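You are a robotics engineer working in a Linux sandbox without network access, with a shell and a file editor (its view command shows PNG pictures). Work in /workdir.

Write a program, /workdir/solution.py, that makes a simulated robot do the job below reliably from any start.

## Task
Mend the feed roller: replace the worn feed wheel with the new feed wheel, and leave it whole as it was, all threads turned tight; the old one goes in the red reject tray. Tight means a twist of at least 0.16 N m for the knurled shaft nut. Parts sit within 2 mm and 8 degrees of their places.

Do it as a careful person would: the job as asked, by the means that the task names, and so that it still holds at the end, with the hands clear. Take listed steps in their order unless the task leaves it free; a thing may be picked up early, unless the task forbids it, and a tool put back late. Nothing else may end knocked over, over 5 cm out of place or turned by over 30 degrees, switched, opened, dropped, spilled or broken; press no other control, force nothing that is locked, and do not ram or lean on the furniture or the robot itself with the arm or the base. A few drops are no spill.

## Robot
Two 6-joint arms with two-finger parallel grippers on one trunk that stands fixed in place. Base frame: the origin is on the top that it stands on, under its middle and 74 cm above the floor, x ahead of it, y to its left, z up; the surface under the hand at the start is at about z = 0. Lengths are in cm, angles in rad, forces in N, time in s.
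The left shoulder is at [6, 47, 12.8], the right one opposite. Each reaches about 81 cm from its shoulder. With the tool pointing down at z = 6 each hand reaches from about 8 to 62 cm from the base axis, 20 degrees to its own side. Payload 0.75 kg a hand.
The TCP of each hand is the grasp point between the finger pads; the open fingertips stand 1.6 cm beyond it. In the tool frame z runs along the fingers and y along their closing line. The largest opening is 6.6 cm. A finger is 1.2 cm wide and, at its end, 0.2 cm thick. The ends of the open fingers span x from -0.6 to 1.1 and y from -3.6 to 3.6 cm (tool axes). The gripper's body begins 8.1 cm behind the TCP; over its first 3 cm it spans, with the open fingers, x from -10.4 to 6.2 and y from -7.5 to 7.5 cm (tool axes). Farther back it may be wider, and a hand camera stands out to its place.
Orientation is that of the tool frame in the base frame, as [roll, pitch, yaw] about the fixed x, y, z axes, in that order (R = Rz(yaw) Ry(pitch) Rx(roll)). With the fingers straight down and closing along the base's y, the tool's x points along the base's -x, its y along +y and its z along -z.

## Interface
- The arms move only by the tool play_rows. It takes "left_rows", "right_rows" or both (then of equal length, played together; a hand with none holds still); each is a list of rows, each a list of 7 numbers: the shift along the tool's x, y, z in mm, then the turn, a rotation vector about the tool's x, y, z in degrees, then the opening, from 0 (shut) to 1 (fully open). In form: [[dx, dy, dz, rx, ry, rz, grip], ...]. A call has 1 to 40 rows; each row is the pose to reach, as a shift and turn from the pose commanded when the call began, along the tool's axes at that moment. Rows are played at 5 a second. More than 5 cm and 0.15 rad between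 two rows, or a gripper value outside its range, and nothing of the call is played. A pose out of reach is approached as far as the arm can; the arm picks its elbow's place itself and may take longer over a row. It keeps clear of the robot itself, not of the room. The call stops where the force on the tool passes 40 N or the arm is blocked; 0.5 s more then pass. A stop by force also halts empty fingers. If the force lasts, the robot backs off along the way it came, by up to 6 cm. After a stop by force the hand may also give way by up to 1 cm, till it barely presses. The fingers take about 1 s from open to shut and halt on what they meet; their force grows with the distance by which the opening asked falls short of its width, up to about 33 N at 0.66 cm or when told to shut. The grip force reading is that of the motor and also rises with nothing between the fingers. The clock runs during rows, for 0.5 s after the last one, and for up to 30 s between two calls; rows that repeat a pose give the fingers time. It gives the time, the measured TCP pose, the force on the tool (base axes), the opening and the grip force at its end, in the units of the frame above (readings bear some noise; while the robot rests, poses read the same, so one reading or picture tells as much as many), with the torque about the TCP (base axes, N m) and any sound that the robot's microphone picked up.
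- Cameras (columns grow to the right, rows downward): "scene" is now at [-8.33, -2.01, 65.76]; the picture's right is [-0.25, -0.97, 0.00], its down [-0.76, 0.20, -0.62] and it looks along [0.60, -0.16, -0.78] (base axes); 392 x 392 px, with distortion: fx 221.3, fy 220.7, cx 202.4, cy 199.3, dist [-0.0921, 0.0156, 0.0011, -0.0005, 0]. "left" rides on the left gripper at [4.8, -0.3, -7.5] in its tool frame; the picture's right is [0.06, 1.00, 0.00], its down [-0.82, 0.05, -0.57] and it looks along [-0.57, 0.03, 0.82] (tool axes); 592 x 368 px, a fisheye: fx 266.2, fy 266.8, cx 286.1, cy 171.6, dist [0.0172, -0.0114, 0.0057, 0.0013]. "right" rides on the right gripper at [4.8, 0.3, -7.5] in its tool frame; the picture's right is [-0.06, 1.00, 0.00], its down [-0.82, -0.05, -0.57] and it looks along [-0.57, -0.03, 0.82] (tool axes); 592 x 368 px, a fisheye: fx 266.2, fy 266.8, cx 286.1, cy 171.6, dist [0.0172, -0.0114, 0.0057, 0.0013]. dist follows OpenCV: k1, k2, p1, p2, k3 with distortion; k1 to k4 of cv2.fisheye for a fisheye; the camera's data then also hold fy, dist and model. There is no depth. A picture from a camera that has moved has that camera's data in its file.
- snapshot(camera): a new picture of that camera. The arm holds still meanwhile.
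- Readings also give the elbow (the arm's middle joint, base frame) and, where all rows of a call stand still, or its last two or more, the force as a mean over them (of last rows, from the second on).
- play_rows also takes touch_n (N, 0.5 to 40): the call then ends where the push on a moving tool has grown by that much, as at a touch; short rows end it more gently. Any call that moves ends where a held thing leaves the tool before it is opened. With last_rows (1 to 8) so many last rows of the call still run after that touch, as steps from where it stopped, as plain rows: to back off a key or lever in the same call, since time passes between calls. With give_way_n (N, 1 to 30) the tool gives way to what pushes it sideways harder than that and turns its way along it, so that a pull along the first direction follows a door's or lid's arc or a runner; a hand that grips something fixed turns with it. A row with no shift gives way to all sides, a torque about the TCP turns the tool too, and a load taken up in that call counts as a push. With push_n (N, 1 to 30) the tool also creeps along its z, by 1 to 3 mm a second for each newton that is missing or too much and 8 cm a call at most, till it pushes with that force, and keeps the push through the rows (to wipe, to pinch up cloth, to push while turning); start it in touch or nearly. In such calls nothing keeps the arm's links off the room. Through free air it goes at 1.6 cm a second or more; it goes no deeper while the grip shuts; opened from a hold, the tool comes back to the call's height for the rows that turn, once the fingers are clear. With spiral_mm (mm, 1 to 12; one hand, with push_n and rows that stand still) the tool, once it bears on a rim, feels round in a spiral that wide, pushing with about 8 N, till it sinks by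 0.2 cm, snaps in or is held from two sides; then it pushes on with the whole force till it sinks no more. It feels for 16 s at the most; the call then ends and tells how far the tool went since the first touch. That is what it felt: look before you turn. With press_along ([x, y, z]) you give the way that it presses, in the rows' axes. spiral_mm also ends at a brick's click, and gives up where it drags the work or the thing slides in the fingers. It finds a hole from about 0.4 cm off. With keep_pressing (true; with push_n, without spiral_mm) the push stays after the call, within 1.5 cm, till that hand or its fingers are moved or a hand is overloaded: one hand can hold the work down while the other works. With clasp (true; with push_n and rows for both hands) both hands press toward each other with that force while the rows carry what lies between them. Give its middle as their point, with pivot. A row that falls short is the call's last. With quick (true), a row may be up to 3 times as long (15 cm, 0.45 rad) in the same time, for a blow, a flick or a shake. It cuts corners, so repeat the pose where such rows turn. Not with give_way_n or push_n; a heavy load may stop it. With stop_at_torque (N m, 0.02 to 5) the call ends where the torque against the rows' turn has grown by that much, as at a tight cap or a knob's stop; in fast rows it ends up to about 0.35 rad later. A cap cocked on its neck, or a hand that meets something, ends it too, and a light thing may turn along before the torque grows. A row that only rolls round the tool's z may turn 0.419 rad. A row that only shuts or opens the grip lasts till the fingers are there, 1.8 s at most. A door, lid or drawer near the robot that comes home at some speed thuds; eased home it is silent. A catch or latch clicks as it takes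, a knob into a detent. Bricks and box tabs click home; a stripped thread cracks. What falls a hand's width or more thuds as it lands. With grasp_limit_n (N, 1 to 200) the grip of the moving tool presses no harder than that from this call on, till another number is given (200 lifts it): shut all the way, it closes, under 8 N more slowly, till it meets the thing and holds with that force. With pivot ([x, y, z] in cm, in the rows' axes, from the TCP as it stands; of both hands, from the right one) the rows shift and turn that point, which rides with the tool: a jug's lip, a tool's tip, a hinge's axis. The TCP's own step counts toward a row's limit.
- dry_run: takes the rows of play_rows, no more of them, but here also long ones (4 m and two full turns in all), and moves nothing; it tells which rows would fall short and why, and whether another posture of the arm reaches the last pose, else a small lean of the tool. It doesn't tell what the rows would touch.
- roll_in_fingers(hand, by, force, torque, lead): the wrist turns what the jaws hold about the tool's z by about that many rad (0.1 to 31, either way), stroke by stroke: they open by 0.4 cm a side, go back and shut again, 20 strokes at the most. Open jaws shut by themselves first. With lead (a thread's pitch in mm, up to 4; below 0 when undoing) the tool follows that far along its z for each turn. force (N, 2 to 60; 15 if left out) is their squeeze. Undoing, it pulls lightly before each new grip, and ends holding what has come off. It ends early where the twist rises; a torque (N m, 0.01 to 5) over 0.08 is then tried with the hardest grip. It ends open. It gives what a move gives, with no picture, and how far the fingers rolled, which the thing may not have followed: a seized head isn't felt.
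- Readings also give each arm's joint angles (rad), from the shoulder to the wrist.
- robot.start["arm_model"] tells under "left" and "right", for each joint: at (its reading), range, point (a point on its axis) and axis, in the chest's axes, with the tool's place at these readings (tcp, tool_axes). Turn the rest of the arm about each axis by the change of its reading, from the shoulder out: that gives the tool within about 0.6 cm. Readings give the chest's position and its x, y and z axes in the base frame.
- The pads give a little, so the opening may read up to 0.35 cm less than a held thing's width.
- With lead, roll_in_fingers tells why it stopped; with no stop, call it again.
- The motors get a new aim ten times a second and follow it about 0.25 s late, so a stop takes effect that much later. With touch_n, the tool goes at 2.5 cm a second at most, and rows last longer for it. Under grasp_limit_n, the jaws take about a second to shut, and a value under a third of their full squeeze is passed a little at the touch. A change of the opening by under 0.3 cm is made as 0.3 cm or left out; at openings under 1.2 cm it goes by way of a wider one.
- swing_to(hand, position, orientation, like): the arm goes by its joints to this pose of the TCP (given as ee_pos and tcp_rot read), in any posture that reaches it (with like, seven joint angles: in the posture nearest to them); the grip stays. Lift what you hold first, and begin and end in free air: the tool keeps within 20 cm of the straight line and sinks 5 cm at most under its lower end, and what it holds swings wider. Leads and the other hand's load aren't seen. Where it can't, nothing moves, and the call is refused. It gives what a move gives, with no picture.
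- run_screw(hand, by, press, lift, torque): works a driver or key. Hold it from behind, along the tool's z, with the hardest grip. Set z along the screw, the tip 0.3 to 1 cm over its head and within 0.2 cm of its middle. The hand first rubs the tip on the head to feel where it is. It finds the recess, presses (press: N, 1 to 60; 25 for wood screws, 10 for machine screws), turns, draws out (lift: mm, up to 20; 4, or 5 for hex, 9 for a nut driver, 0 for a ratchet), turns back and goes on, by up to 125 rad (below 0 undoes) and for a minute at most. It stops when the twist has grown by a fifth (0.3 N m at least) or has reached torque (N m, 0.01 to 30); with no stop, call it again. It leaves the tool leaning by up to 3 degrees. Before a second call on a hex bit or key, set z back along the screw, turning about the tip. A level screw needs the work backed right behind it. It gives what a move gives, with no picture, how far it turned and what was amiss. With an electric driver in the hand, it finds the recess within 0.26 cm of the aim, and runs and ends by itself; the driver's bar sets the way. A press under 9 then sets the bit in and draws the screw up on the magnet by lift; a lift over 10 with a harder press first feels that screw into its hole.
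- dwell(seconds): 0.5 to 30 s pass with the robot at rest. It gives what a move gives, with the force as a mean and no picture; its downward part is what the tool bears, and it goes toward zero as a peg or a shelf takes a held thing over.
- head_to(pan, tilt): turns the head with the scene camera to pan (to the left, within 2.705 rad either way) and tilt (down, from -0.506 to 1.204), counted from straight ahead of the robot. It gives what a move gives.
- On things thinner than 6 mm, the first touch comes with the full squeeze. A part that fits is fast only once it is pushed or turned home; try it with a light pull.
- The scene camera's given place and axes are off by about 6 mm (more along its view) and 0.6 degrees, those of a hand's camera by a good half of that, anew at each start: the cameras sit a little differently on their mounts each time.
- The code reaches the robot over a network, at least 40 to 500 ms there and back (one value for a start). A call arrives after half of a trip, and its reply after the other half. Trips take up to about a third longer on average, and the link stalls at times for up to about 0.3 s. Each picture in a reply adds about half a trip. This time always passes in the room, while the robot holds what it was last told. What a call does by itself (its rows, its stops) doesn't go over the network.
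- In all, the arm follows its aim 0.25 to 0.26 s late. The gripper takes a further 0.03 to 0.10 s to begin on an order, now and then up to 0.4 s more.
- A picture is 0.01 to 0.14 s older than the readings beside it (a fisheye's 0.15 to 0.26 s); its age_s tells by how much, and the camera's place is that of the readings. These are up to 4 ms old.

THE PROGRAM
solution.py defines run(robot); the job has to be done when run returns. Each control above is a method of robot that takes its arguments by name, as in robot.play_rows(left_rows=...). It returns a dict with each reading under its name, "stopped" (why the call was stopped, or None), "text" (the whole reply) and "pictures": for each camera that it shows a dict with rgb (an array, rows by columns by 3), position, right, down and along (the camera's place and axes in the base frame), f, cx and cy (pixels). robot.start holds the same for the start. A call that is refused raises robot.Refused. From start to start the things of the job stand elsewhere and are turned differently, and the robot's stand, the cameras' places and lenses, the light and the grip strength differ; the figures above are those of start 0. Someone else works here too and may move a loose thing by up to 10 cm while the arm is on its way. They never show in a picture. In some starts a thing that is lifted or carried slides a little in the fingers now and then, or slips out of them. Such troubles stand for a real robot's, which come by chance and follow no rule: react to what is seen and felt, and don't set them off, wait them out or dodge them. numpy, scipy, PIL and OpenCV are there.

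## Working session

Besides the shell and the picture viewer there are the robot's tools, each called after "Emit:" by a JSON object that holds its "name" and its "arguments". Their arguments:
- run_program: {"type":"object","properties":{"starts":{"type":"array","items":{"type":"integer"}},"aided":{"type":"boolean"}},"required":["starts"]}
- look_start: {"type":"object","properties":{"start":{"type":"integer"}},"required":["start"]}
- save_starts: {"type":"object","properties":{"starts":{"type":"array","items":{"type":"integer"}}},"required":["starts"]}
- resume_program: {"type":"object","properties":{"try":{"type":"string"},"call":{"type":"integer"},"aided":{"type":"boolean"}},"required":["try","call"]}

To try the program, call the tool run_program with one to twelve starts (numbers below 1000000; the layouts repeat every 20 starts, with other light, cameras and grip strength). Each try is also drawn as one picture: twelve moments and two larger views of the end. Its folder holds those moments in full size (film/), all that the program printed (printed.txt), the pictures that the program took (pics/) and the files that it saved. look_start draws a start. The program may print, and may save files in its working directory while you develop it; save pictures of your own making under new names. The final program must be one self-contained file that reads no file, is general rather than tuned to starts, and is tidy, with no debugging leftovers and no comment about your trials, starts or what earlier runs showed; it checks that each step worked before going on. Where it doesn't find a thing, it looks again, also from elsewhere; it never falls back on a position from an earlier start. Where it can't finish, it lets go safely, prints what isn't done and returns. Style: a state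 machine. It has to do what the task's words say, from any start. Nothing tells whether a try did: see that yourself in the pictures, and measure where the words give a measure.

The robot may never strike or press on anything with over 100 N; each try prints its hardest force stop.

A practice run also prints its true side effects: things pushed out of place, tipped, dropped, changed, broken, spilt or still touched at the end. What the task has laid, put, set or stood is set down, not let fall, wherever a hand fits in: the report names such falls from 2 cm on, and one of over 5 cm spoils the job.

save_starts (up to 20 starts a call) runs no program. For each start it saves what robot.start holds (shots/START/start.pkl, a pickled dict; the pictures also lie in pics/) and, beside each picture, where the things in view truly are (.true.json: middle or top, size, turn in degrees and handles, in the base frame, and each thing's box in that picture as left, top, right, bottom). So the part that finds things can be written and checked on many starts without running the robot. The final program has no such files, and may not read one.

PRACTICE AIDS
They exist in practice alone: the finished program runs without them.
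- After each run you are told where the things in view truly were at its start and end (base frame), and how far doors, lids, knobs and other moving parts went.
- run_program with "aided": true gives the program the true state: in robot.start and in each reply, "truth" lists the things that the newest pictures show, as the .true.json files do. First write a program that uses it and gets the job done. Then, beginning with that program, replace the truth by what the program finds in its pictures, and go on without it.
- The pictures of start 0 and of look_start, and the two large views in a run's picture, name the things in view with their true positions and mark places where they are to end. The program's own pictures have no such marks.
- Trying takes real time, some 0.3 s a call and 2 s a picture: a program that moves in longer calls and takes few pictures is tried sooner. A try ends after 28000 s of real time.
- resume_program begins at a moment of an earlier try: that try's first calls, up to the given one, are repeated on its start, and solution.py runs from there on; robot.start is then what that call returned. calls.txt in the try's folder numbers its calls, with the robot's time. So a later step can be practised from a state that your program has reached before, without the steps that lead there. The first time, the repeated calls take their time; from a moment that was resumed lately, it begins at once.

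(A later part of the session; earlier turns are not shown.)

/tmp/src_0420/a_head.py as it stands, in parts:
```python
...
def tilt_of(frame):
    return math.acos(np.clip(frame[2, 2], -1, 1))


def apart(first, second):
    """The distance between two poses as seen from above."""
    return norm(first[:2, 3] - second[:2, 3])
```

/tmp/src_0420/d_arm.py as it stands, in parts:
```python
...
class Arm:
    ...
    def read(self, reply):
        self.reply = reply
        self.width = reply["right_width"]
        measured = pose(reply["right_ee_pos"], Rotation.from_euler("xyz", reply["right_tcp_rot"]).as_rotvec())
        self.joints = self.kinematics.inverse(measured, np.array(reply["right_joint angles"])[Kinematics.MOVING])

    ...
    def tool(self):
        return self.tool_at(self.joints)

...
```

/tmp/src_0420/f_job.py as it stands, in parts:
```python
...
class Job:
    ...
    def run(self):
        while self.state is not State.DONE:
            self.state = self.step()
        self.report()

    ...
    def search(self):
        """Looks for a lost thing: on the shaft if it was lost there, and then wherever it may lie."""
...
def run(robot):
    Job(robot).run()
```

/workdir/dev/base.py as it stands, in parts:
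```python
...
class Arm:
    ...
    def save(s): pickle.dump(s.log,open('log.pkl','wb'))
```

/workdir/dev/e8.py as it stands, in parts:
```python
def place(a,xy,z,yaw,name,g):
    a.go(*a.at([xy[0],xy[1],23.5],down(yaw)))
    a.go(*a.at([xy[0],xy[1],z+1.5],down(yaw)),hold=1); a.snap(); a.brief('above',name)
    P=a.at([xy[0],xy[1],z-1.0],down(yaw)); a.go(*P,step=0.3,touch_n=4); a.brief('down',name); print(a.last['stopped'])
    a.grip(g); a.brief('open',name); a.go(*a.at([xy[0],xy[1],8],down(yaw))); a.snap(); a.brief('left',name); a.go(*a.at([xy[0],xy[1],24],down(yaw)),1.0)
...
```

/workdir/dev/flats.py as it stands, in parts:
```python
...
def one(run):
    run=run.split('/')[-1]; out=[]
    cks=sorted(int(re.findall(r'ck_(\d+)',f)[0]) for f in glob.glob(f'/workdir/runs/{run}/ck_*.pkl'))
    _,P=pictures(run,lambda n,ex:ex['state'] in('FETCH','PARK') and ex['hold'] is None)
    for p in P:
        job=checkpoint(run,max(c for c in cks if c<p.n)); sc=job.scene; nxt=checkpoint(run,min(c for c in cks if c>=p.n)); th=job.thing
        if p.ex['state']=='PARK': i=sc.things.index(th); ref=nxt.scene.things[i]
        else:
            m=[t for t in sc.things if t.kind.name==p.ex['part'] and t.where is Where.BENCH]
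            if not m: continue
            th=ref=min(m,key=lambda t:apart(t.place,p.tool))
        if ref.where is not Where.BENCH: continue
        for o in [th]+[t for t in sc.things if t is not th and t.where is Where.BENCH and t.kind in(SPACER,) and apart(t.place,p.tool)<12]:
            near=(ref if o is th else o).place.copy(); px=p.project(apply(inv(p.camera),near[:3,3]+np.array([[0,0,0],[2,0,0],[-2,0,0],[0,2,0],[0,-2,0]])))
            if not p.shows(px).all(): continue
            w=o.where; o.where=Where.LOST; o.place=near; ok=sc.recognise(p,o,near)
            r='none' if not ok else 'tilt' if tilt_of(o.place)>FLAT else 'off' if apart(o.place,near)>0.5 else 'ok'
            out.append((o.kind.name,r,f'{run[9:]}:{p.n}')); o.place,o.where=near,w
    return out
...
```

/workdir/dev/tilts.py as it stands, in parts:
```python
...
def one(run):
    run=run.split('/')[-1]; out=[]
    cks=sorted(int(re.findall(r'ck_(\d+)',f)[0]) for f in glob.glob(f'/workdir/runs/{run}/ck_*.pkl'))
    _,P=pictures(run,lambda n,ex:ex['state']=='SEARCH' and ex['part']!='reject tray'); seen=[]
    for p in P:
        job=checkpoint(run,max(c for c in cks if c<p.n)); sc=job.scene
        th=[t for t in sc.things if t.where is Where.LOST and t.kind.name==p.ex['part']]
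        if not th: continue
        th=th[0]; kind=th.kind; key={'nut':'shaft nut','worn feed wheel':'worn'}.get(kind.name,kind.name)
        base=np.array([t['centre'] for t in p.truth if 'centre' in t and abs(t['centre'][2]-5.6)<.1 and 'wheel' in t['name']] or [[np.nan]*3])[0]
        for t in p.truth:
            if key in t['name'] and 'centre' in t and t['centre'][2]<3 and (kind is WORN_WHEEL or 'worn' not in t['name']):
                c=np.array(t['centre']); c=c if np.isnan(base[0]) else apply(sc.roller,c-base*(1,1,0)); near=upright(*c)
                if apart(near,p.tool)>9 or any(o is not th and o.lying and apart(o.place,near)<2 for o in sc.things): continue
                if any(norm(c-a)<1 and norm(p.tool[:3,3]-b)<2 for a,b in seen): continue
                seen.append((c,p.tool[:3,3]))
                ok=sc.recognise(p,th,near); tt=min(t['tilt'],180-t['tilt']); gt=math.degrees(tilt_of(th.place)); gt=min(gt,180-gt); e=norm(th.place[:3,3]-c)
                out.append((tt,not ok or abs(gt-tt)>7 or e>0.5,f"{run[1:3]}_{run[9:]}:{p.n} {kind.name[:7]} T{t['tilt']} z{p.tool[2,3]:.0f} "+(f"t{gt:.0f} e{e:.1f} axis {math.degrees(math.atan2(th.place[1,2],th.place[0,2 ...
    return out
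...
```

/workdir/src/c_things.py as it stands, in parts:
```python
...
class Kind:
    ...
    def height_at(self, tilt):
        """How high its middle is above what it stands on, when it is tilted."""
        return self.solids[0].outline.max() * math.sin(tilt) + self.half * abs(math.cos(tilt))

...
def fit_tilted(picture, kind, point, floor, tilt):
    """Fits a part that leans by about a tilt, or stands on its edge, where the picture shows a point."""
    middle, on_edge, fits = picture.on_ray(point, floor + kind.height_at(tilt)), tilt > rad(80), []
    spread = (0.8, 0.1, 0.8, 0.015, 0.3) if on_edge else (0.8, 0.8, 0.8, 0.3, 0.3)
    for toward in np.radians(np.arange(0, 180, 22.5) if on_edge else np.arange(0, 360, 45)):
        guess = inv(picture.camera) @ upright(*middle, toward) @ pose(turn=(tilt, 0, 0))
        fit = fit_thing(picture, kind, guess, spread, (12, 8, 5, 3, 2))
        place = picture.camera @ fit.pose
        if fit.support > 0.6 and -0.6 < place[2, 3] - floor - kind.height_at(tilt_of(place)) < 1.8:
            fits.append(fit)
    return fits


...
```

```bash
cd /workdir; head -24 /tmp/t1.txt; cat > /tmp/fl2.py <<'E'
src=open('/workdir/dev/flats.py').read()
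src=src.replace("out.append((o.kind.name,r,f'{run[9:]}:{p.n}'))","out.append((o.kind.name,r,f'{run[9:]}:{p.n} tilt {math.degrees(tilt_of(o.place)):.0f} dz {o.place[2,3]-o.kind.height_at(tilt_of(o.place)):.2f} off {apart(o.place,near):.2f} toolz {p.tool[2,3]:.1f} {p.ex[\"state\"]}'))")
exec(src)
E
python /tmp/fl2.py 042 043
```

```text
38_43:155 nut T90 z11 t90 e0.1 axis 11 
38_43:162 nut T90 z11 t90 e0.2 axis 9 
38_43:170 nut T90 z11 t90 e0.0 axis 9 
38_43:176 nut T90 z11 t90 e0.1 axis 10 
38_43:217 nut T90 z11 t84 e0.4 axis 166 
38_43:225 nut T90 z11 t90 e0.2 axis 166 
38_43:229 nut T90 z11 t90 e0.2 axis 167 
38_45:148 nut T90 z24 t90 e0.2 axis 126 
38_45:156 nut T90 z11 t90 e0.2 axis 125 
38_46:182 spacer T90 z15 t90 e0.3 axis 179 
38_46:195 spacer T90 z11 t90 e0.1 axis 178 
38_46:198 spacer T90 z11 t90 e0.1 axis 178 
38_46:207 spacer T90 z11 t90 e0.1 axis 179 
38_48:190 spacer T90 z11 NONE <<
38_48:193 spacer T90 z23 t90 e0.1 axis 67 
38_48:215 spacer T90 z11 t75 e0.7 axis 67 <<
38_48:256 spacer T90 z11 NONE <<
38_48:259 spacer T90 z24 t78 e0.1 axis 75 <<
38_48:288 spacer T90 z11 NONE <<
38_48:645 spacer T90 z19 t90 e0.1 axis 117 
38_48:717 spacer T90 z15 t90 e0.1 axis 117 
38_47:201 bearing T148 z15 t0 e0.7 axis 0 <<
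38_47:204 bearing T148 z24 t0 e0.8 axis 0 <<
38_47:208 bearing T148 z11 t28 e0.4 axis 10 
[(('bearing', 'ok'), 42), (('feed wheel', 'ok'), 61), (('nut', 'ok'), 38), (('nut', 'tilt'), 4), (('spacer', 'ok'), 43), (('spacer', 'tilt'), 1), (('sprocket', 'ok'), 40)]
[('nut', 'tilt', '204:319 tilt 6 dz -0.47 off 0.11 toolz 8.3 FETCH'), ('nut', 'tilt', '206:312 tilt 7 dz -0.58 off 0.12 toolz 8.5 FETCH'), ('nut', 'tilt', '209:338 tilt 6 dz -0.41 off 0.08 toolz 8.3 FETCH'), ('nut', 'tilt', '212:315 tilt 16 dz -0.43 off 0.13 toolz 8.3 FETCH'), ('spacer', 'tilt', '218:157 tilt 10 dz -0.58 off 0.10 toolz 8.6 PARK')]
```

```bash
cd /workdir; cat > /tmp/tl2.py <<'E'
src=open('/workdir/dev/tilts.py').read()
src=src.replace('f"t{gt:.0f} e{e:.1f}','f"t{gt:.0f} dz{th.place[2,3]-th.kind.height_at(tilt_of(th.place)):.2f} e{e:.1f}')
exec(src)
E
python /tmp/tl2.py 037 038 039 040 041 042 043
```

```text
multiprocessing.pool.RemoteTraceback: 
"""
Traceback (most recent call last):
  File "<string>", line 13, in one
TypeError: 'NoneType' object is not iterable
"""

The above exception was the direct cause of the following exception:

Traceback (most recent call last):
  File "/tmp/tl2.py", line 3, in <module>
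    exec(src)
    ~~~~^^^^^
  File "<string>", line 23, in <module>
TypeError: 'NoneType' object is not iterable
```

```bash
cd /workdir; python /tmp/tl2.py 037 038
```

```text
38_43:155 nut T90 z11 t90 dz-0.02 e0.1 axis 11 
38_43:162 nut T90 z11 t90 dz-0.02 e0.2 axis 9 
38_43:170 nut T90 z11 t90 dz-0.01 e0.0 axis 9 
38_43:176 nut T90 z11 t90 dz-0.00 e0.1 axis 10 
38_43:217 nut T90 z11 t84 dz0.13 e0.4 axis 166 
38_43:225 nut T90 z11 t90 dz0.02 e0.2 axis 166 
38_43:229 nut T90 z11 t90 dz-0.03 e0.2 axis 167 
38_45:148 nut T90 z24 t90 dz-0.01 e0.2 axis 126 
38_45:156 nut T90 z11 t90 dz-0.01 e0.2 axis 125 
38_46:182 spacer T90 z15 t90 dz0.00 e0.3 axis 179 
38_46:195 spacer T90 z11 t90 dz-0.00 e0.1 axis 178 
38_46:198 spacer T90 z11 t90 dz-0.01 e0.1 axis 178 
38_46:207 spacer T90 z11 t90 dz0.02 e0.1 axis 179 
38_48:190 spacer T90 z11 NONE <<
38_48:193 spacer T90 z23 t90 dz-0.02 e0.1 axis 67 
38_48:215 spacer T90 z11 t75 dz0.42 e0.7 axis 67 <<
38_48:256 spacer T90 z11 NONE <<
38_48:259 spacer T90 z24 t78 dz-0.35 e0.1 axis 75 <<
38_48:288 spacer T90 z11 NONE <<
38_48:645 spacer T90 z19 t90 dz-0.01 e0.1 axis 117 
38_48:717 spacer T90 z15 t90 dz-0.03 e0.1 axis 117 
38_47:201 bearing T148 z15 t0 dz0.02 e0.7 axis 0 <<
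38_47:204 bearing T148 z24 t0 dz-0.01 e0.8 axis 0 <<
38_47:208 bearing T148 z11 t28 dz-0.25 e0.4 axis 10 
38_47:299 bearing T28 z11 t25 dz0.17 e0.2 axis 46 
37_29:144 nut T0 z23 NONE <<
84
```

```bash
cd /workdir; sed -i 's/fit.support > 0.6 and -0.6 < place\[2, 3\] - floor/fit.support > 0.6 and -0.35 < place[2, 3] - floor/' src/c_things.py; grep -n "0.35 < place" src/c_things.py; python /tmp/fl2.py 042 043; python /tmp/tl2.py 037 038 | grep -E "<<|^[0-9]+$|T(28|148)"
```

```text
195:        if fit.support > 0.6 and -0.35 < place[2, 3] - floor - kind.height_at(tilt_of(place)) < 1.8:
[(('bearing', 'ok'), 42), (('feed wheel', 'ok'), 61), (('nut', 'ok'), 27), (('nut', 'tilt'), 15), (('spacer', 'ok'), 44), (('sprocket', 'ok'), 40)]
[('nut', 'tilt', '200:304 tilt 24 dz -0.12 off 0.14 toolz 8.6 FETCH'), ('nut', 'tilt', '202:100 tilt 18 dz -0.29 off 0.07 toolz 8.8 PARK'), ('nut', 'tilt', '202:297 tilt 24 dz -0.26 off 0.17 toolz 8.4 FETCH'), ('nut', 'tilt', '204:319 tilt 26 dz -0.09 off 0.23 toolz 8.3 FETCH'), ('nut', 'tilt', '206:95 tilt 21 dz -0.13 off 0.25 toolz 8.8 PARK'), ('nut', 'tilt', '206:312 tilt 22 dz -0.08 off 0.28 toolz 8.5 FETCH'), ('nut', 'tilt', '208:102 tilt 24 dz -0.17 off 0.13 toolz 8.7 PARK'), ('nut', 'tilt', '209:338 tilt 24 dz -0.08 off 0.23 toolz 8.3 FETCH'), ('nut', 'tilt', '212:301 tilt 26 dz -0.18 off 0.25 toolz 8.3 FETCH'), ('nut', 'tilt', '213:320 tilt 14 dz -0.26 off 0.18 toolz 8.4 FETCH'), ('nut', 'tilt', '214:100 tilt 25 dz -0.19 off 0.20 toolz 8.5 PARK'), ('nut', 'tilt', '214:307 tilt 28 dz -0.29 off 0.24 toolz 8.4 FETCH'), ('nut', 'tilt', '216:101 tilt 23 dz -0.23 off 0.22 toolz 8.8 PARK'), ('nut', 'tilt', '216:308 tilt 29 dz -0.22 off 0.17 toolz 8.2 FETCH'), ('nut', 'tilt', '217:100 tilt 22 dz -0.20 off 0.10 toolz 8.8 PARK')]
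38_48:190 spacer T90 z11 NONE <<
38_48:215 spacer T90 z11 t75 dz0.42 e0.7 axis 67 <<
38_48:256 spacer T90 z11 NONE <<
38_48:288 spacer T90 z11 NONE <<
38_47:201 bearing T148 z15 t0 dz0.02 e0.7 axis 0 <<
38_47:204 bearing T148 z24 t0 dz-0.01 e0.8 axis 0 <<
38_47:208 bearing T148 z11 t28 dz-0.25 e0.4 axis 10 
38_47:299 bearing T28 z11 t25 dz0.17 e0.2 axis 46 
37_29:144 nut T0 z23 NONE <<
84
```

```bash
cd /workdir; sed -i 's/fit.support > 0.6 and -0.35 < place\[2, 3\] - floor/fit.support > 0.6 and -0.6 < place[2, 3] - floor/' src/c_things.py; cp solution.py /tmp/solution_044.py; cat src/[a-y]_*.py > solution.py; diff solution.py /tmp/solution_044.py | wc -l; python3 -c "import ast;ast.parse(open('solution.py').read())"; awk 'length>120' solution.py | wc -l; cat dev/events.py | head -40
```

```text
23
0
import sys,pickle,numpy as np
# prints moves of things that the hand did not make, and stops
for run in sys.argv[1:]:
    L,D=pickle.load(open(f'/workdir/runs/{run}/log.pkl','rb')); print('##',run)
    last=None
    for n,name,k,o,ex in L:
        if o.get('stopped') and 'torque grew' not in o['stopped']: print(' ',n,ex.get('state'),ex.get('part'),'STOP',o['stopped'][:150])
        for x in o:
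            if 'sound' in x or 'heard' in x: print(' ',n,ex.get('state'),x,o[x])
```

Emit:
{"name": "run_program", "arguments": {"starts": [1310,1311,1312,1313,1314,1315,1316,1317,1318,1319]}}

```text
start 1310: the program ran to its end; ended at 675 s after 372 calls; force stops 0; side effects: none; picture: runs/045_start1310/film.png
truly, at the start (base frame, cm): feed wheel middle [39.6, -14.5, 5.6], turned -90.0 degrees; wheel spacer middle [39.6, -14.5, 7.6], turned -90.0 degrees; feed wheel middle [37.2, -24.0, 1.2], turned -42.0 degrees; wheel spacer middle [39.6, -14.5, 11.6], turned -90.0 degrees; feed wheel middle [39.6, -14.5, 13.6], turned -90.0 degrees; ball bearing middle [39.6, -14.5, 15.4], turned -90.0 degrees; chain sprocket middle [39.6, -14.5, 16.8], turned -90.0 degrees; knurled shaft nut middle [39.6, -14.5, 18.3], turned -90.0 degrees; worn feed wheel middle [39.6, -14.5, 9.6], turned -90.0 degrees; red reject tray top [50.6, -0.5, 0.4], turned -90.0 degrees; rail thumb nut middle [28.6, 41.5, 2.7], turned -90.0 degrees; terminal rail middle [34.1, 39.0, 3.1], turned -90.0 degrees; rail thumb nut middle [28.6, 36.5, 2.7], turned -90.0 degrees; housing end plate middle [40.6, 39.0, 3.4], turned -90.0 degrees; cable grommet middle [23.9, 34.0, 2.7], turned -90.0 degrees; housing parts board middle [35.1, 39.0, 1.3], turned -90.0 degrees
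truly, at the end (base frame, cm): feed wheel middle [39.6, -14.5, 5.6], turned -90.0 degrees; wheel spacer middle [39.6, -14.5, 7.6], turned -90.0 degrees; feed wheel middle [39.6, -14.5, 9.6], turned 89.0 degrees; wheel spacer middle [39.7, -14.5, 11.6], turned -90.0 degrees; feed wheel middle [39.6, -14.5, 13.6], turned -90.0 degrees; ball bearing middle [39.6, -14.5, 15.4], turned -84.0 degrees; chain sprocket middle [39.6, -14.5, 16.8], turned -90.0 degrees; knurled shaft nut middle [39.6, -14.5, 18.3], turned -17.0 degrees; worn feed wheel middle [50.9, -0.7, 1.6], turned -69.0 degrees; red reject tray top [50.6, -0.5, 0.4], turned -90.0 degrees; rail thumb nut middle [28.6, 41.5, 2.7], turned -90.0 degrees; terminal rail middle [34.1, 39.0, 3.1], turned -90.0 degrees; rail thumb nut middle [28.6, 36.5, 2.7], turned -90.0 degrees; housing end plate middle [40.6, 39.0, 3.4], turned -90.0 degrees; cable grommet middle [23.9, 34.0, 2.7], turned -90.0 degrees; housing parts board middle [35.1, 39.0, 1.3], turned -90.0 degrees
truly, parts that move: housing front flange turns from 0 (shut) to 110 (open) degrees: -0 at the start, -0 to -0 on the way, -0 at the end; housing rear flange turns from 0 (shut) to 110 (open) degrees: -0 at the start, -0 to -0 on the way, -0 at the end
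The roller is mended.

start 1311: the program ran to its end; ended at 652 s after 352 calls; force stops 0; side effects: none; picture: runs/045_start1311/film.png
truly, at the start (base frame, cm): feed wheel middle [39.6, -14.5, 5.6], turned -90.0 degrees; wheel spacer middle [39.6, -14.5, 7.6], turned -90.0 degrees; feed wheel middle [45.2, -23.6, 1.2], turned 14.0 degrees; wheel spacer middle [39.6, -14.5, 11.6], turned -90.0 degrees; feed wheel middle [39.6, -14.5, 13.6], turned -90.0 degrees; chain sprocket middle [39.6, -14.5, 16.8], turned -90.0 degrees; knurled shaft nut middle [39.6, -14.5, 18.3], turned -90.0 degrees; worn feed wheel middle [39.6, -14.5, 9.6], turned -90.0 degrees; red reject tray top [50.6, -0.5, 0.4], turned -90.0 degrees; rail thumb nut middle [28.6, 41.5, 2.7], turned -90.0 degrees; terminal rail middle [34.1, 39.0, 3.1], turned -90.0 degrees; rail thumb nut middle [28.6, 36.5, 2.7], turned -90.0 degrees; housing end plate middle [40.6, 39.0, 3.4], turned -90.0 degrees; cable grommet middle [23.9, 34.0, 2.7], turned -90.0 degrees; housing parts board middle [35.1, 39.0, 1.3], turned -90.0 degrees; rail spacer middle [28.6, 31.5, 2.4], turned -90.0 degrees
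truly, at the end (base frame, cm): feed wheel middle [39.6, -14.5, 5.6], turned -90.0 degrees; wheel spacer middle [39.6, -14.5, 7.6], turned -90.0 degrees; feed wheel middle [39.6, -14.5, 9.6], turned 149.0 degrees; wheel spacer middle [39.6, -14.5, 11.6], turned -90.0 degrees; feed wheel middle [39.6, -14.5, 13.6], turned -90.0 degrees; chain sprocket middle [39.6, -14.5, 16.8], turned -90.0 degrees; knurled shaft nut middle [39.6, -14.5, 18.3], turned 73.0 degrees; worn feed wheel middle [50.7, -0.6, 1.6], turned -69.0 degrees; red reject tray top [50.6, -0.5, 0.4], turned -90.0 degrees; rail thumb nut middle [28.6, 41.5, 2.7], turned -90.0 degrees; terminal rail middle [34.1, 39.0, 3.1], turned -90.0 degrees; rail thumb nut middle [28.6, 36.5, 2.7], turned -90.0 degrees; housing end plate middle [40.6, 39.0, 3.4], turned -90.0 degrees; cable grommet middle [23.9, 34.0, 2.7], turned -90.0 degrees; housing parts board middle [35.1, 39.0, 1.3], turned -90.0 degrees; rail spacer middle [28.6, 31.5, 2.4], turned -90.0 degrees
truly, parts that move: housing front flange turns from 0 (shut) to 110 (open) degrees: -0 at the start, -0 to -0 on the way, -0 at the end; housing rear flange turns from 0 (shut) to 110 (open) degrees: -0 at the start, -0 to -0 on the way, -0 at the end
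The roller is mended.

start 1312: the program ran to its end; ended at 739 s after 385 calls; force stops 0; side effects: none; picture: runs/045_start1312/film.png
truly, at the start (base frame, cm): feed wheel middle [39.6, -14.5, 5.6], turned -90.0 degrees; wheel spacer middle [39.6, -14.5, 7.6], turned -90.0 degrees; feed wheel middle [38.4, -3.2, 1.2], turned -175.0 degrees; wheel spacer middle [39.6, -14.5, 11.6], turned -90.0 degrees; feed wheel middle [39.6, -14.5, 13.6], turned -90.0 degrees; ball bearing middle [39.6, -14.5, 15.4], turned -90.0 degrees; chain sprocket middle [39.6, -14.5, 16.8], turned -90.0 degrees; knurled shaft nut middle [39.6, -14.5, 18.3], turned -90.0 degrees; worn feed wheel middle [39.6, -14.5, 9.6], turned -90.0 degrees; red reject tray top [50.6, -0.5, 0.4], turned -90.0 degrees; rail thumb nut middle [28.6, 41.5, 2.7], turned -90.0 degrees; terminal rail middle [34.1, 39.0, 3.1], turned -90.0 degrees; rail thumb nut middle [28.6, 36.5, 2.7], turned -90.0 degrees; housing end plate middle [40.6, 39.0, 3.4], turned -90.0 degrees; cable grommet middle [23.9, 34.0, 2.7], turned -90.0 degrees; housing parts board middle [35.1, 39.0, 1.3], turned -90.0 degrees
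truly, at the end (base frame, cm): feed wheel middle [39.6, -14.5, 5.6], turned -90.0 degrees; wheel spacer middle [39.6, -14.5, 7.6], turned -90.0 degrees; feed wheel middle [39.6, -14.5, 9.6], turned 89.0 degrees; wheel spacer middle [39.7, -14.5, 11.6], turned -139.0 degrees; feed wheel middle [39.6, -14.5, 13.6], turned -90.0 degrees; ball bearing middle [39.6, -14.5, 15.4], turned -90.0 degrees; chain sprocket middle [39.6, -14.5, 16.8], turned -90.0 degrees; knurled shaft nut middle [39.6, -14.5, 18.3], turned 62.0 degrees; worn feed wheel middle [51.0, -0.6, 1.6], turned -68.0 degrees; red reject tray top [50.6, -0.5, 0.4], turned -90.0 degrees; rail thumb nut middle [28.6, 41.5, 2.7], turned -90.0 degrees; terminal rail middle [34.1, 39.0, 3.1], turned -90.0 degrees; housing end plate middle [40.6, 39.0, 3.4], turned -90.0 degrees; rail thumb nut middle [28.6, 36.5, 2.7], turned -90.0 degrees; housing parts board middle [35.1, 39.0, 1.3], turned -90.0 degrees; cable grommet middle [23.9, 34.0, 2.7], turned -90.0 degrees
truly, parts that move: housing front flange turns from 0 (shut) to 110 (open) degrees: -0 at the start, -0 to -0 on the way, -0 at the end; housing rear flange turns from 0 (shut) to 110 (open) degrees: -0 at the start, -0 to -0 on the way, -0 at the end
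The roller is mended.

start 1313: the program ran to its end; ended at 739 s after 378 calls; force stops 0; side effects: none; picture: runs/045_start1313/film.png
truly, at the start (base frame, cm): feed wheel middle [39.6, -14.5, 5.6], turned -90.0 degrees; wheel spacer middle [39.6, -14.5, 7.6], turned -90.0 degrees; feed wheel middle [50.7, -14.1, 1.2], turned 126.0 degrees; wheel spacer middle [39.6, -14.5, 11.6], turned -90.0 degrees; feed wheel middle [39.6, -14.5, 13.6], turned -90.0 degrees; chain sprocket middle [39.6, -14.5, 16.8], turned -90.0 degrees; knurled shaft nut middle [39.6, -14.5, 18.3], turned -90.0 degrees; worn feed wheel middle [39.6, -14.5, 9.6], turned -90.0 degrees; red reject tray top [50.6, -0.5, 0.4], turned -90.0 degrees; rail thumb nut middle [28.6, 41.5, 2.7], turned -90.0 degrees; terminal rail middle [34.1, 39.0, 3.1], turned -90.0 degrees; rail thumb nut middle [28.6, 36.5, 2.7], turned -90.0 degrees; housing end plate middle [40.6, 39.0, 3.4], turned -90.0 degrees; cable grommet middle [23.9, 34.0, 2.7], turned -90.0 degrees; housing parts board middle [35.1, 39.0, 1.3], turned -90.0 degrees; housing end plate middle [46.1, 39.0, 3.4], turned -90.0 degrees
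truly, at the end (base frame, cm): feed wheel middle [39.6, -14.5, 5.6], turned -90.0 degrees; wheel spacer middle [39.6, -14.5, 7.6], turned -90.0 degrees; feed wheel middle [39.6, -14.5, 9.6], turned -150.0 degrees; wheel spacer middle [39.6, -14.6, 11.6], turned -90.0 degrees; feed wheel middle [39.6, -14.5, 13.6], turned -91.0 degrees; ball bearing middle [39.6, -14.5, 15.4], turned -98.0 degrees; chain sprocket middle [39.6, -14.5, 16.8], turned -90.0 degrees; knurled shaft nut middle [39.6, -14.5, 18.3], turned 4.0 degrees; worn feed wheel middle [51.3, -0.7, 1.6], turned 92.0 degrees; red reject tray top [50.7, -0.4, 0.4], turned -90.0 degrees; rail thumb nut middle [28.6, 41.5, 2.7], turned -90.0 degrees; terminal rail middle [34.1, 39.0, 3.1], turned -90.0 degrees; rail thumb nut middle [28.6, 36.5, 2.7], turned -90.0 degrees; housing end plate middle [40.6, 39.0, 3.4], turned -90.0 degrees; cable grommet middle [23.9, 34.0, 2.7], turned -90.0 degrees; housing parts board middle [35.1, 39.0, 1.3], turned -90.0 degrees
truly, parts that move: housing front flange turns from 0 (shut) to 110 (open) degrees: -0 at the start, -0 to -0 on the way, -0 at the end; housing rear flange turns from 0 (shut) to 110 (open) degrees: -0 at the start, -0 to -0 on the way, -0 at the end
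The roller is mended.

start 1314: the program ran to its end; ended at 675 s after 350 calls; force stops 0; side effects: none; picture: runs/045_start1314/film.png
truly, at the start (base frame, cm): feed wheel middle [39.6, -14.5, 5.6], turned -90.0 degrees; wheel spacer middle [39.6, -14.5, 7.6], turned -90.0 degrees; feed wheel middle [28.5, -18.5, 1.2], turned -5.0 degrees; wheel spacer middle [39.6, -14.5, 11.6], turned -90.0 degrees; feed wheel middle [39.6, -14.5, 13.6], turned -90.0 degrees; ball bearing middle [39.6, -14.5, 15.4], turned -90.0 degrees; chain sprocket middle [39.6, -14.5, 16.8], turned -90.0 degrees; knurled shaft nut middle [39.6, -14.5, 18.3], turned -90.0 degrees; worn feed wheel middle [39.6, -14.5, 9.6], turned -90.0 degrees; red reject tray top [50.6, -0.5, 0.4], turned -90.0 degrees; rail thumb nut middle [28.6, 41.5, 2.7], turned -90.0 degrees; terminal rail middle [34.1, 39.0, 3.1], turned -90.0 degrees; rail thumb nut middle [28.6, 36.5, 2.7], turned -90.0 degrees; housing end plate middle [40.6, 39.0, 3.4], turned -90.0 degrees; cable grommet middle [23.9, 34.0, 2.7], turned -90.0 degrees; housing parts board middle [35.1, 39.0, 1.3], turned -90.0 degrees
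truly, at the end (base frame, cm): feed wheel middle [39.6, -14.5, 5.6], turned -90.0 degrees; wheel spacer middle [39.6, -14.5, 7.6], turned -90.0 degrees; feed wheel middle [39.6, -14.5, 9.6], turned -150.0 degrees; wheel spacer middle [39.6, -14.4, 11.6], turned -111.0 degrees; feed wheel middle [39.6, -14.5, 13.6], turned -90.0 degrees; ball bearing middle [39.6, -14.5, 15.4], turned -96.0 degrees; chain sprocket middle [39.6, -14.5, 16.8], turned -90.0 degrees; knurled shaft nut middle [39.6, -14.5, 18.3], turned 72.0 degrees; worn feed wheel middle [50.8, -0.5, 1.6], turned -88.0 degrees; red reject tray top [50.6, -0.5, 0.4], turned -90.0 degrees; rail thumb nut middle [28.6, 41.5, 2.7], turned -90.0 degrees; terminal rail middle [34.1, 39.0, 3.1], turned -90.0 degrees; rail thumb nut middle [28.6, 36.5, 2.7], turned -90.0 degrees; housing end plate middle [40.6, 39.0, 3.4], turned -90.0 degrees; cable grommet middle [23.9, 34.0, 2.7], turned -90.0 degrees; housing parts board middle [35.1, 39.0, 1.3], turned -90.0 degrees
truly, parts that move: housing front flange turns from 0 (shut) to 110 (open) degrees: -0 at the start, -0 to -0 on the way, -0 at the end; housing rear flange turns from 0 (shut) to 110 (open) degrees: -0 at the start, -0 to -0 on the way, -0 at the end
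The roller is mended.

start 1315: the program ran to its end; ended at 791 s after 363 calls; force stops 0; side effects: none; picture: runs/045_start1315/film.png
truly, at the start (base frame, cm): feed wheel middle [39.6, -14.5, 5.6], turned -90.0 degrees; wheel spacer middle [39.6, -14.5, 7.6], turned -90.0 degrees; feed wheel middle [29.9, -5.6, 1.2], turned -168.0 degrees; feed wheel middle [39.6, -14.5, 13.6], turned -90.0 degrees; chain sprocket middle [39.6, -14.5, 16.8], turned -90.0 degrees; knurled shaft nut middle [39.6, -14.5, 18.3], turned -90.0 degrees; worn feed wheel middle [39.6, -14.5, 9.6], turned -90.0 degrees; red reject tray top [50.6, -0.5, 0.4], turned -90.0 degrees; rail thumb nut middle [28.6, 41.5, 2.7], turned -90.0 degrees; terminal rail middle [34.1, 39.0, 3.1], turned -90.0 degrees; rail thumb nut middle [28.6, 36.5, 2.7], turned -90.0 degrees; housing end plate middle [40.6, 39.0, 3.4], turned -90.0 degrees; cable grommet middle [23.9, 34.0, 2.7], turned -90.0 degrees; housing parts board middle [35.1, 39.0, 1.3], turned -90.0 degrees; housing end plate middle [46.1, 39.0, 3.4], turned -90.0 degrees; rail spacer middle [28.6, 31.5, 2.4], turned -90.0 degrees
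truly, at the end (base frame, cm): feed wheel middle [39.6, -14.5, 5.6], turned -90.0 degrees; wheel spacer middle [39.6, -14.5, 7.6], turned -90.0 degrees; feed wheel middle [39.6, -14.5, 9.6], turned 150.0 degrees; feed wheel middle [39.6, -14.5, 13.6], turned -90.0 degrees; chain sprocket middle [39.6, -14.5, 16.8], turned -89.0 degrees; knurled shaft nut middle [39.6, -14.5, 18.3], turned 70.0 degrees; worn feed wheel middle [50.9, -0.8, 1.6], turned -88.0 degrees; red reject tray top [50.6, -0.5, 0.4], turned -90.0 degrees; rail thumb nut middle [28.6, 41.5, 2.7], turned -90.0 degrees; terminal rail middle [34.1, 39.0, 3.1], turned -90.0 degrees; rail thumb nut middle [28.6, 36.5, 2.7], turned -90.0 degrees; housing end plate middle [40.6, 39.0, 3.4], turned -90.0 degrees; cable grommet middle [23.9, 34.0, 2.7], turned -90.0 degrees; housing parts board middle [35.1, 39.0, 1.3], turned -90.0 degrees; housing end plate middle [46.1, 39.0, 3.4], turned -90.0 degrees; rail spacer middle [28.6, 31.5, 2.4], turned -90.0 degrees
truly, parts that move: housing front flange turns from 0 (shut) to 110 (open) degrees: -0 at the start, -0 to -0 on the way, -0 at the end; housing rear flange turns from 0 (shut) to 110 (open) degrees: -0 at the start, -0 to -0 on the way, -0 at the end
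The roller is mended.

start 1316: the program ran to its end; ended at 756 s after 426 calls; force stops 0; side effects: none; picture: runs/045_start1316/film.png
truly, at the start (base frame, cm): feed wheel middle [39.6, -14.5, 5.6], turned -90.0 degrees; wheel spacer middle [39.6, -14.5, 7.6], turned -90.0 degrees; feed wheel middle [25.0, -24.8, 1.2], turned 113.0 degrees; feed wheel middle [39.6, -14.5, 13.6], turned -90.0 degrees; chain sprocket middle [39.6, -14.5, 16.8], turned -90.0 degrees; knurled shaft nut middle [39.6, -14.5, 18.3], turned -90.0 degrees; worn feed wheel middle [39.6, -14.5, 9.6], turned -90.0 degrees; red reject tray top [50.6, -0.5, 0.4], turned -90.0 degrees; rail thumb nut middle [28.6, 41.5, 2.7], turned -90.0 degrees; terminal rail middle [34.1, 39.0, 3.1], turned -90.0 degrees; housing end plate middle [40.6, 39.0, 3.4], turned -90.0 degrees; rail thumb nut middle [28.6, 36.5, 2.7], turned -90.0 degrees; housing parts board middle [35.1, 39.0, 1.3], turned -90.0 degrees; cable grommet middle [23.9, 34.0, 2.7], turned -90.0 degrees; housing end plate middle [46.1, 39.0, 3.4], turned -90.0 degrees; rail spacer middle [28.6, 31.5, 2.4], turned -90.0 degrees
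truly, at the end (base frame, cm): feed wheel middle [39.6, -14.5, 5.6], turned -90.0 degrees; wheel spacer middle [39.6, -14.5, 7.6], turned -90.0 degrees; feed wheel middle [39.6, -14.5, 9.6], turned 30.0 degrees; feed wheel middle [39.6, -14.5, 13.6], turned -30.0 degrees; chain sprocket middle [39.6, -14.5, 16.8], turned -90.0 degrees; knurled shaft nut middle [39.6, -14.5, 18.3], turned 103.0 degrees; worn feed wheel middle [50.9, -0.7, 1.6], turned 91.0 degrees; red reject tray top [50.6, -0.5, 0.4], turned -90.0 degrees; rail thumb nut middle [28.6, 41.5, 2.7], turned -90.0 degrees; terminal rail middle [34.1, 39.0, 3.1], turned -90.0 degrees; rail thumb nut middle [28.6, 36.5, 2.7], turned -90.0 degrees; housing end plate middle [40.6, 39.0, 3.4], turned -90.0 degrees; cable grommet middle [23.9, 34.0, 2.7], turned -90.0 degrees; housing parts board middle [35.1, 39.0, 1.3], turned -90.0 degrees; housing end plate middle [46.1, 39.0, 3.4], turned -90.0 degrees; rail spacer middle [28.6, 31.5, 2.4], turned -90.0 degrees
truly, parts that move: housing front flange turns from 0 (shut) to 110 (open) degrees: -0 at the start, -0 to -0 on the way, -0 at the end; housing rear flange turns from 0 (shut) to 110 (open) degrees: -0 at the start, -0 to -0 on the way, -0 at the end
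The roller is mended.

start 1317: the program ran to its end; ended at 729 s after 378 calls; force stops 0; side effects: none; picture: runs/045_start1317/film.png
truly, at the start (base frame, cm): feed wheel middle [39.6, -14.5, 5.6], turned -90.0 degrees; wheel spacer middle [39.6, -14.5, 7.6], turned -90.0 degrees; feed wheel middle [39.7, -31.2, 1.2], turned 87.0 degrees; wheel spacer middle [39.6, -14.5, 11.6], turned -90.0 degrees; feed wheel middle [39.6, -14.5, 13.6], turned -90.0 degrees; chain sprocket middle [39.6, -14.5, 16.8], turned -90.0 degrees; knurled shaft nut middle [39.6, -14.5, 18.3], turned -90.0 degrees; worn feed wheel middle [39.6, -14.5, 9.6], turned -90.0 degrees; red reject tray top [50.6, -0.5, 0.4], turned -90.0 degrees; rail thumb nut middle [28.6, 41.5, 2.7], turned -90.0 degrees; terminal rail middle [34.1, 39.0, 3.1], turned -90.0 degrees; rail thumb nut middle [28.6, 36.5, 2.7], turned -90.0 degrees; housing end plate middle [40.6, 39.0, 3.4], turned -90.0 degrees; cable grommet middle [23.9, 34.0, 2.7], turned -90.0 degrees; housing parts board middle [35.1, 39.0, 1.3], turned -90.0 degrees; housing end plate middle [46.1, 39.0, 3.4], turned -90.0 degrees
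truly, at the end (base frame, cm): feed wheel middle [39.6, -14.5, 5.6], turned -90.0 degrees; wheel spacer middle [39.6, -14.5, 7.6], turned -90.0 degrees; feed wheel middle [39.6, -14.5, 9.6], turned 90.0 degrees; wheel spacer middle [39.6, -14.5, 11.6], turned -89.0 degrees; feed wheel middle [39.6, -14.5, 13.6], turned -91.0 degrees; chain sprocket middle [39.6, -14.5, 16.8], turned -90.0 degrees; knurled shaft nut middle [39.6, -14.5, 18.3], turned -21.0 degrees; worn feed wheel middle [50.9, -0.7, 1.6], turned -88.0 degrees; red reject tray top [50.6, -0.5, 0.4], turned -90.0 degrees; rail thumb nut middle [28.6, 41.5, 2.7], turned -90.0 degrees; terminal rail middle [34.1, 39.0, 3.1], turned -90.0 degrees; rail thumb nut middle [28.6, 36.5, 2.7], turned -90.0 degrees; housing end plate middle [40.6, 39.0, 3.4], turned -90.0 degrees; cable grommet middle [23.9, 34.0, 2.7], turned -90.0 degrees; housing parts board middle [35.1, 39.0, 1.3], turned -90.0 degrees; housing end plate middle [46.1, 39.0, 3.4], turned -90.0 degrees
truly, parts that move: housing front flange turns from 0 (shut) to 110 (open) degrees: -0 at the start, -0 to -0 on the way, -0 at the end; housing rear flange turns from 0 (shut) to 110 (open) degrees: -0 at the start, -0 to -0 on the way, -0 at the end
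The roller is mended.

start 1318: the program ran to its end; ended at 717 s after 391 calls; force stops 0; side effects: none; picture: runs/045_start1318/film.png
truly, at the start (base frame, cm): feed wheel middle [39.6, -14.5, 5.6], turned -90.0 degrees; wheel spacer middle [39.6, -14.5, 7.6], turned -90.0 degrees; feed wheel middle [43.5, -28.4, 1.2], turned 116.0 degrees; wheel spacer middle [39.6, -14.5, 11.6], turned -90.0 degrees; feed wheel middle [39.6, -14.5, 13.6], turned -90.0 degrees; ball bearing middle [39.6, -14.5, 15.4], turned -90.0 degrees; chain sprocket middle [39.6, -14.5, 16.8], turned -90.0 degrees; knurled shaft nut middle [39.6, -14.5, 18.3], turned -90.0 degrees; worn feed wheel middle [39.6, -14.5, 9.6], turned -90.0 degrees; red reject tray top [50.6, -0.5, 0.4], turned -90.0 degrees; rail thumb nut middle [28.6, 41.5, 2.7], turned -90.0 degrees; terminal rail middle [34.1, 39.0, 3.1], turned -90.0 degrees; rail thumb nut middle [28.6, 36.5, 2.7], turned -90.0 degrees; housing end plate middle [40.6, 39.0, 3.4], turned -90.0 degrees; cable grommet middle [23.9, 34.0, 2.7], turned -90.0 degrees; housing parts board middle [35.1, 39.0, 1.3], turned -90.0 degrees
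truly, at the end (base frame, cm): feed wheel middle [39.6, -14.5, 5.6], turned -90.0 degrees; wheel spacer middle [39.6, -14.5, 7.6], turned -90.0 degrees; feed wheel middle [39.6, -14.5, 9.6], turned -30.0 degrees; wheel spacer middle [39.6, -14.5, 11.6], turned -90.0 degrees; feed wheel middle [39.6, -14.5, 13.6], turned -90.0 degrees; ball bearing middle [39.6, -14.5, 15.4], turned -89.0 degrees; chain sprocket middle [39.6, -14.5, 16.8], turned -90.0 degrees; knurled shaft nut middle [39.6, -14.5, 18.3], turned 73.0 degrees; worn feed wheel middle [51.0, -0.5, 1.6], turned 92.0 degrees; red reject tray top [50.6, -0.5, 0.4], turned -90.0 degrees; rail thumb nut middle [28.6, 41.5, 2.7], turned -90.0 degrees; terminal rail middle [34.1, 39.0, 3.1], turned -90.0 degrees; rail thumb nut middle [28.6, 36.5, 2.7], turned -90.0 degrees; housing end plate middle [40.6, 39.0, 3.4], turned -90.0 degrees; cable grommet middle [23.9, 34.0, 2.7], turned -90.0 degrees; housing parts board middle [35.1, 39.0, 1.3], turned -90.0 degrees
truly, parts that move: housing front flange turns from 0 (shut) to 110 (open) degrees: -0 at the start, -0 to -0 on the way, -0 at the end; housing rear flange turns from 0 (shut) to 110 (open) degrees: -0 at the start, -0 to -0 on the way, -0 at the end
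The roller is mended.

start 1319: the program ran to its end; ended at 660 s after 352 calls; force stops 0; side effects: none; picture: runs/045_start1319/film.png
truly, at the start (base frame, cm): feed wheel middle [39.6, -14.5, 5.6], turned -90.0 degrees; wheel spacer middle [39.6, -14.5, 7.6], turned -90.0 degrees; feed wheel middle [27.5, -23.5, 1.2], turned -148.0 degrees; wheel spacer middle [39.6, -14.5, 11.6], turned -90.0 degrees; feed wheel middle [39.6, -14.5, 13.6], turned -90.0 degrees; ball bearing middle [39.6, -14.5, 15.4], turned -90.0 degrees; chain sprocket middle [39.6, -14.5, 16.8], turned -90.0 degrees; knurled shaft nut middle [39.6, -14.5, 18.3], turned -90.0 degrees; worn feed wheel middle [39.6, -14.5, 9.6], turned -90.0 degrees; red reject tray top [50.6, -0.5, 0.4], turned -90.0 degrees; rail thumb nut middle [28.6, 41.5, 2.7], turned -90.0 degrees; terminal rail middle [34.1, 39.0, 3.1], turned -90.0 degrees; rail thumb nut middle [28.6, 36.5, 2.7], turned -90.0 degrees; housing end plate middle [40.6, 39.0, 3.4], turned -90.0 degrees; cable grommet middle [23.9, 34.0, 2.7], turned -90.0 degrees; housing parts board middle [35.1, 39.0, 1.3], turned -90.0 degrees
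truly, at the end (base frame, cm): feed wheel middle [39.6, -14.5, 5.6], turned -90.0 degrees; wheel spacer middle [39.6, -14.5, 7.6], turned -90.0 degrees; feed wheel middle [39.6, -14.5, 9.6], turned -151.0 degrees; wheel spacer middle [39.6, -14.5, 11.6], turned -91.0 degrees; feed wheel middle [39.6, -14.5, 13.6], turned -91.0 degrees; ball bearing middle [39.6, -14.5, 15.4], turned -35.0 degrees; chain sprocket middle [39.6, -14.5, 16.8], turned -90.0 degrees; knurled shaft nut middle [39.6, -14.5, 18.3], turned 9.0 degrees; worn feed wheel middle [50.9, -0.4, 1.6], turned -84.0 degrees; red reject tray top [50.7, -0.4, 0.4], turned -90.0 degrees; rail thumb nut middle [28.6, 41.5, 2.7], turned -90.0 degrees; terminal rail middle [34.1, 39.0, 3.1], turned -90.0 degrees; rail thumb nut middle [28.6, 36.5, 2.7], turned -90.0 degrees; housing end plate middle [40.6, 39.0, 3.4], turned -90.0 degrees; cable grommet middle [23.9, 34.0, 2.7], turned -90.0 degrees; housing parts board middle [35.1, 39.0, 1.3], turned -90.0 degrees
truly, parts that move: housing front flange turns from 0 (shut) to 110 (open) degrees: -0 at the start, -0 to -0 on the way, -0 at the end; housing rear flange turns from 0 (shut) to 110 (open) degrees: -0 at the start, -0 to -0 on the way, -0 at the end
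The roller is mended.
```

```bash
cd /workdir; ls runs/045_start1310 runs/045_start1310/film; head -12 runs/045_start1310/calls.txt | cut -c1-260; tail -22 runs/045_start1310/calls.txt | cut -c1-260; cat dev/mont.py | head -30
```

```text
runs/045_start1310:
calls.txt
film
film.png
pics
printed.txt
solution.py

runs/045_start1310/film:
00_0s.png
01_23s.png
02_65s.png
03_92s.png
04_120s.png
05_154s.png
06_216s.png
07_269s.png
08_337s.png
09_417s.png
10_575s.png
11_675s.png
1 0.8 s play_rows
2 1.6 s swing_to
3 4.0 s play_rows
4 5.1 s dwell
5 5.2 s snapshot
6 11.7 s play_rows
7 12.8 s dwell
8 12.9 s snapshot
9 16.8 s play_rows
10 17.9 s dwell
11 18.0 s snapshot
12 20.5 s play_rows
351 647.6 s play_rows
352 648.6 s play_rows
353 649.7 s dwell
354 650.7 s play_rows
355 651.8 s dwell
356 652.8 s play_rows
357 653.9 s dwell
358 654.9 s play_rows
359 656.0 s dwell
360 657.2 s play_rows
361 658.2 s play_rows
362 659.0 s swing_to
363 661.5 s play_rows
364 662.5 s dwell
365 663.6 s dwell
366 663.7 s snapshot
367 667.3 s play_rows
368 668.4 s dwell
369 669.5 s dwell
370 670.6 s dwell
371 670.7 s snapshot
372 674.6 s play_rows
import sys,glob
from PIL import Image, ImageDraw
def mont(files,out,n=3,scale=1.0,crop=None):
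    ims=[Image.open(f).convert('RGB') for f in files]
    if crop: ims=[i.crop(crop) for i in ims]
    w=int(max(i.width for i in ims)*scale); h=int(max(i.height for i in ims)*scale)
    M=Image.new('RGB',(w*n,h*((len(ims)+n-1)//n)))
    for k,(im,f) in enumerate(zip(ims,files)):
        im=im.resize((int(im.width*scale),int(im.height*scale)),Image.BICUBIC)
        ImageDraw.Draw(im).text((3,3),f.split('/')[-1][:-4],fill=(0,255,0))
        M.paste(im,((k%n)*w,(k//n)*h))
    M.save(out)
if __name__=='__main__':
    import argparse
    p=argparse.ArgumentParser(); p.add_argument('f',nargs='+'); p.add_argument('-o',default='/tmp/a.png'); p.add_argument('-n',type=int,default=3); p.add_argument('-s',type=float,default=1); p.add_argument('-c',default=None)
    a=p.parse_args(); mont(a.f,a.o,a.n,a.s,tuple(map(int,a.c.split(','))) if a.c else None)
```

```bash
cd /workdir; python - <<'E'
import glob,re
from PIL import Image, ImageDraw
runs=sorted(glob.glob('runs/045_*'))
ims=[]
for r in runs:
    P=sorted(glob.glob(r+'/pics/*_right.png'))
    C=[l.split() for l in open(r+'/calls.txt')]
    names=''.join({'play_rows':'p','dwell':'d','snapshot':'S','swing_to':'w'}[c[3]] for c in C)
    tail=re.search(r'((?:pd)+)p+w?p*d+Sp+d+Sp$',names)
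    print(r[-4:],'pics',len(P),'swings',names.count('w'),'tighten steps',len(tail.group(1))//2 if tail else names[-40:])
    a=Image.open(P[-2]).convert('RGB').crop((150,0,440,300)); b=Image.open(P[-1]).convert('RGB').crop((150,20,440,260))
    im=Image.new('RGB',(290,540)); im.paste(a,(0,0)); im.paste(b,(0,300)); ImageDraw.Draw(im).text((3,3),r[-4:],fill=(0,255,0)); ims.append(im)
M=Image.new('RGB',(290*5,1080))
for k,im in enumerate(ims): M.paste(im,(k%5*290,k//5*540))
M.save('/tmp/a.png')
E
```

```text
1310 pics 46 swings 3 tighten steps 4
1311 pics 45 swings 2 tighten steps 5
1312 pics 49 swings 2 tighten steps 5
1313 pics 49 swings 2 tighten steps 6
1314 pics 45 swings 3 tighten steps 5
1315 pics 46 swings 4 tighten steps 6
1316 pics 56 swings 4 tighten steps 5
1317 pics 45 swings 2 tighten steps 6
1318 pics 45 swings 2 tighten steps 4
1319 pics 45 swings 2 tighten steps 4
```

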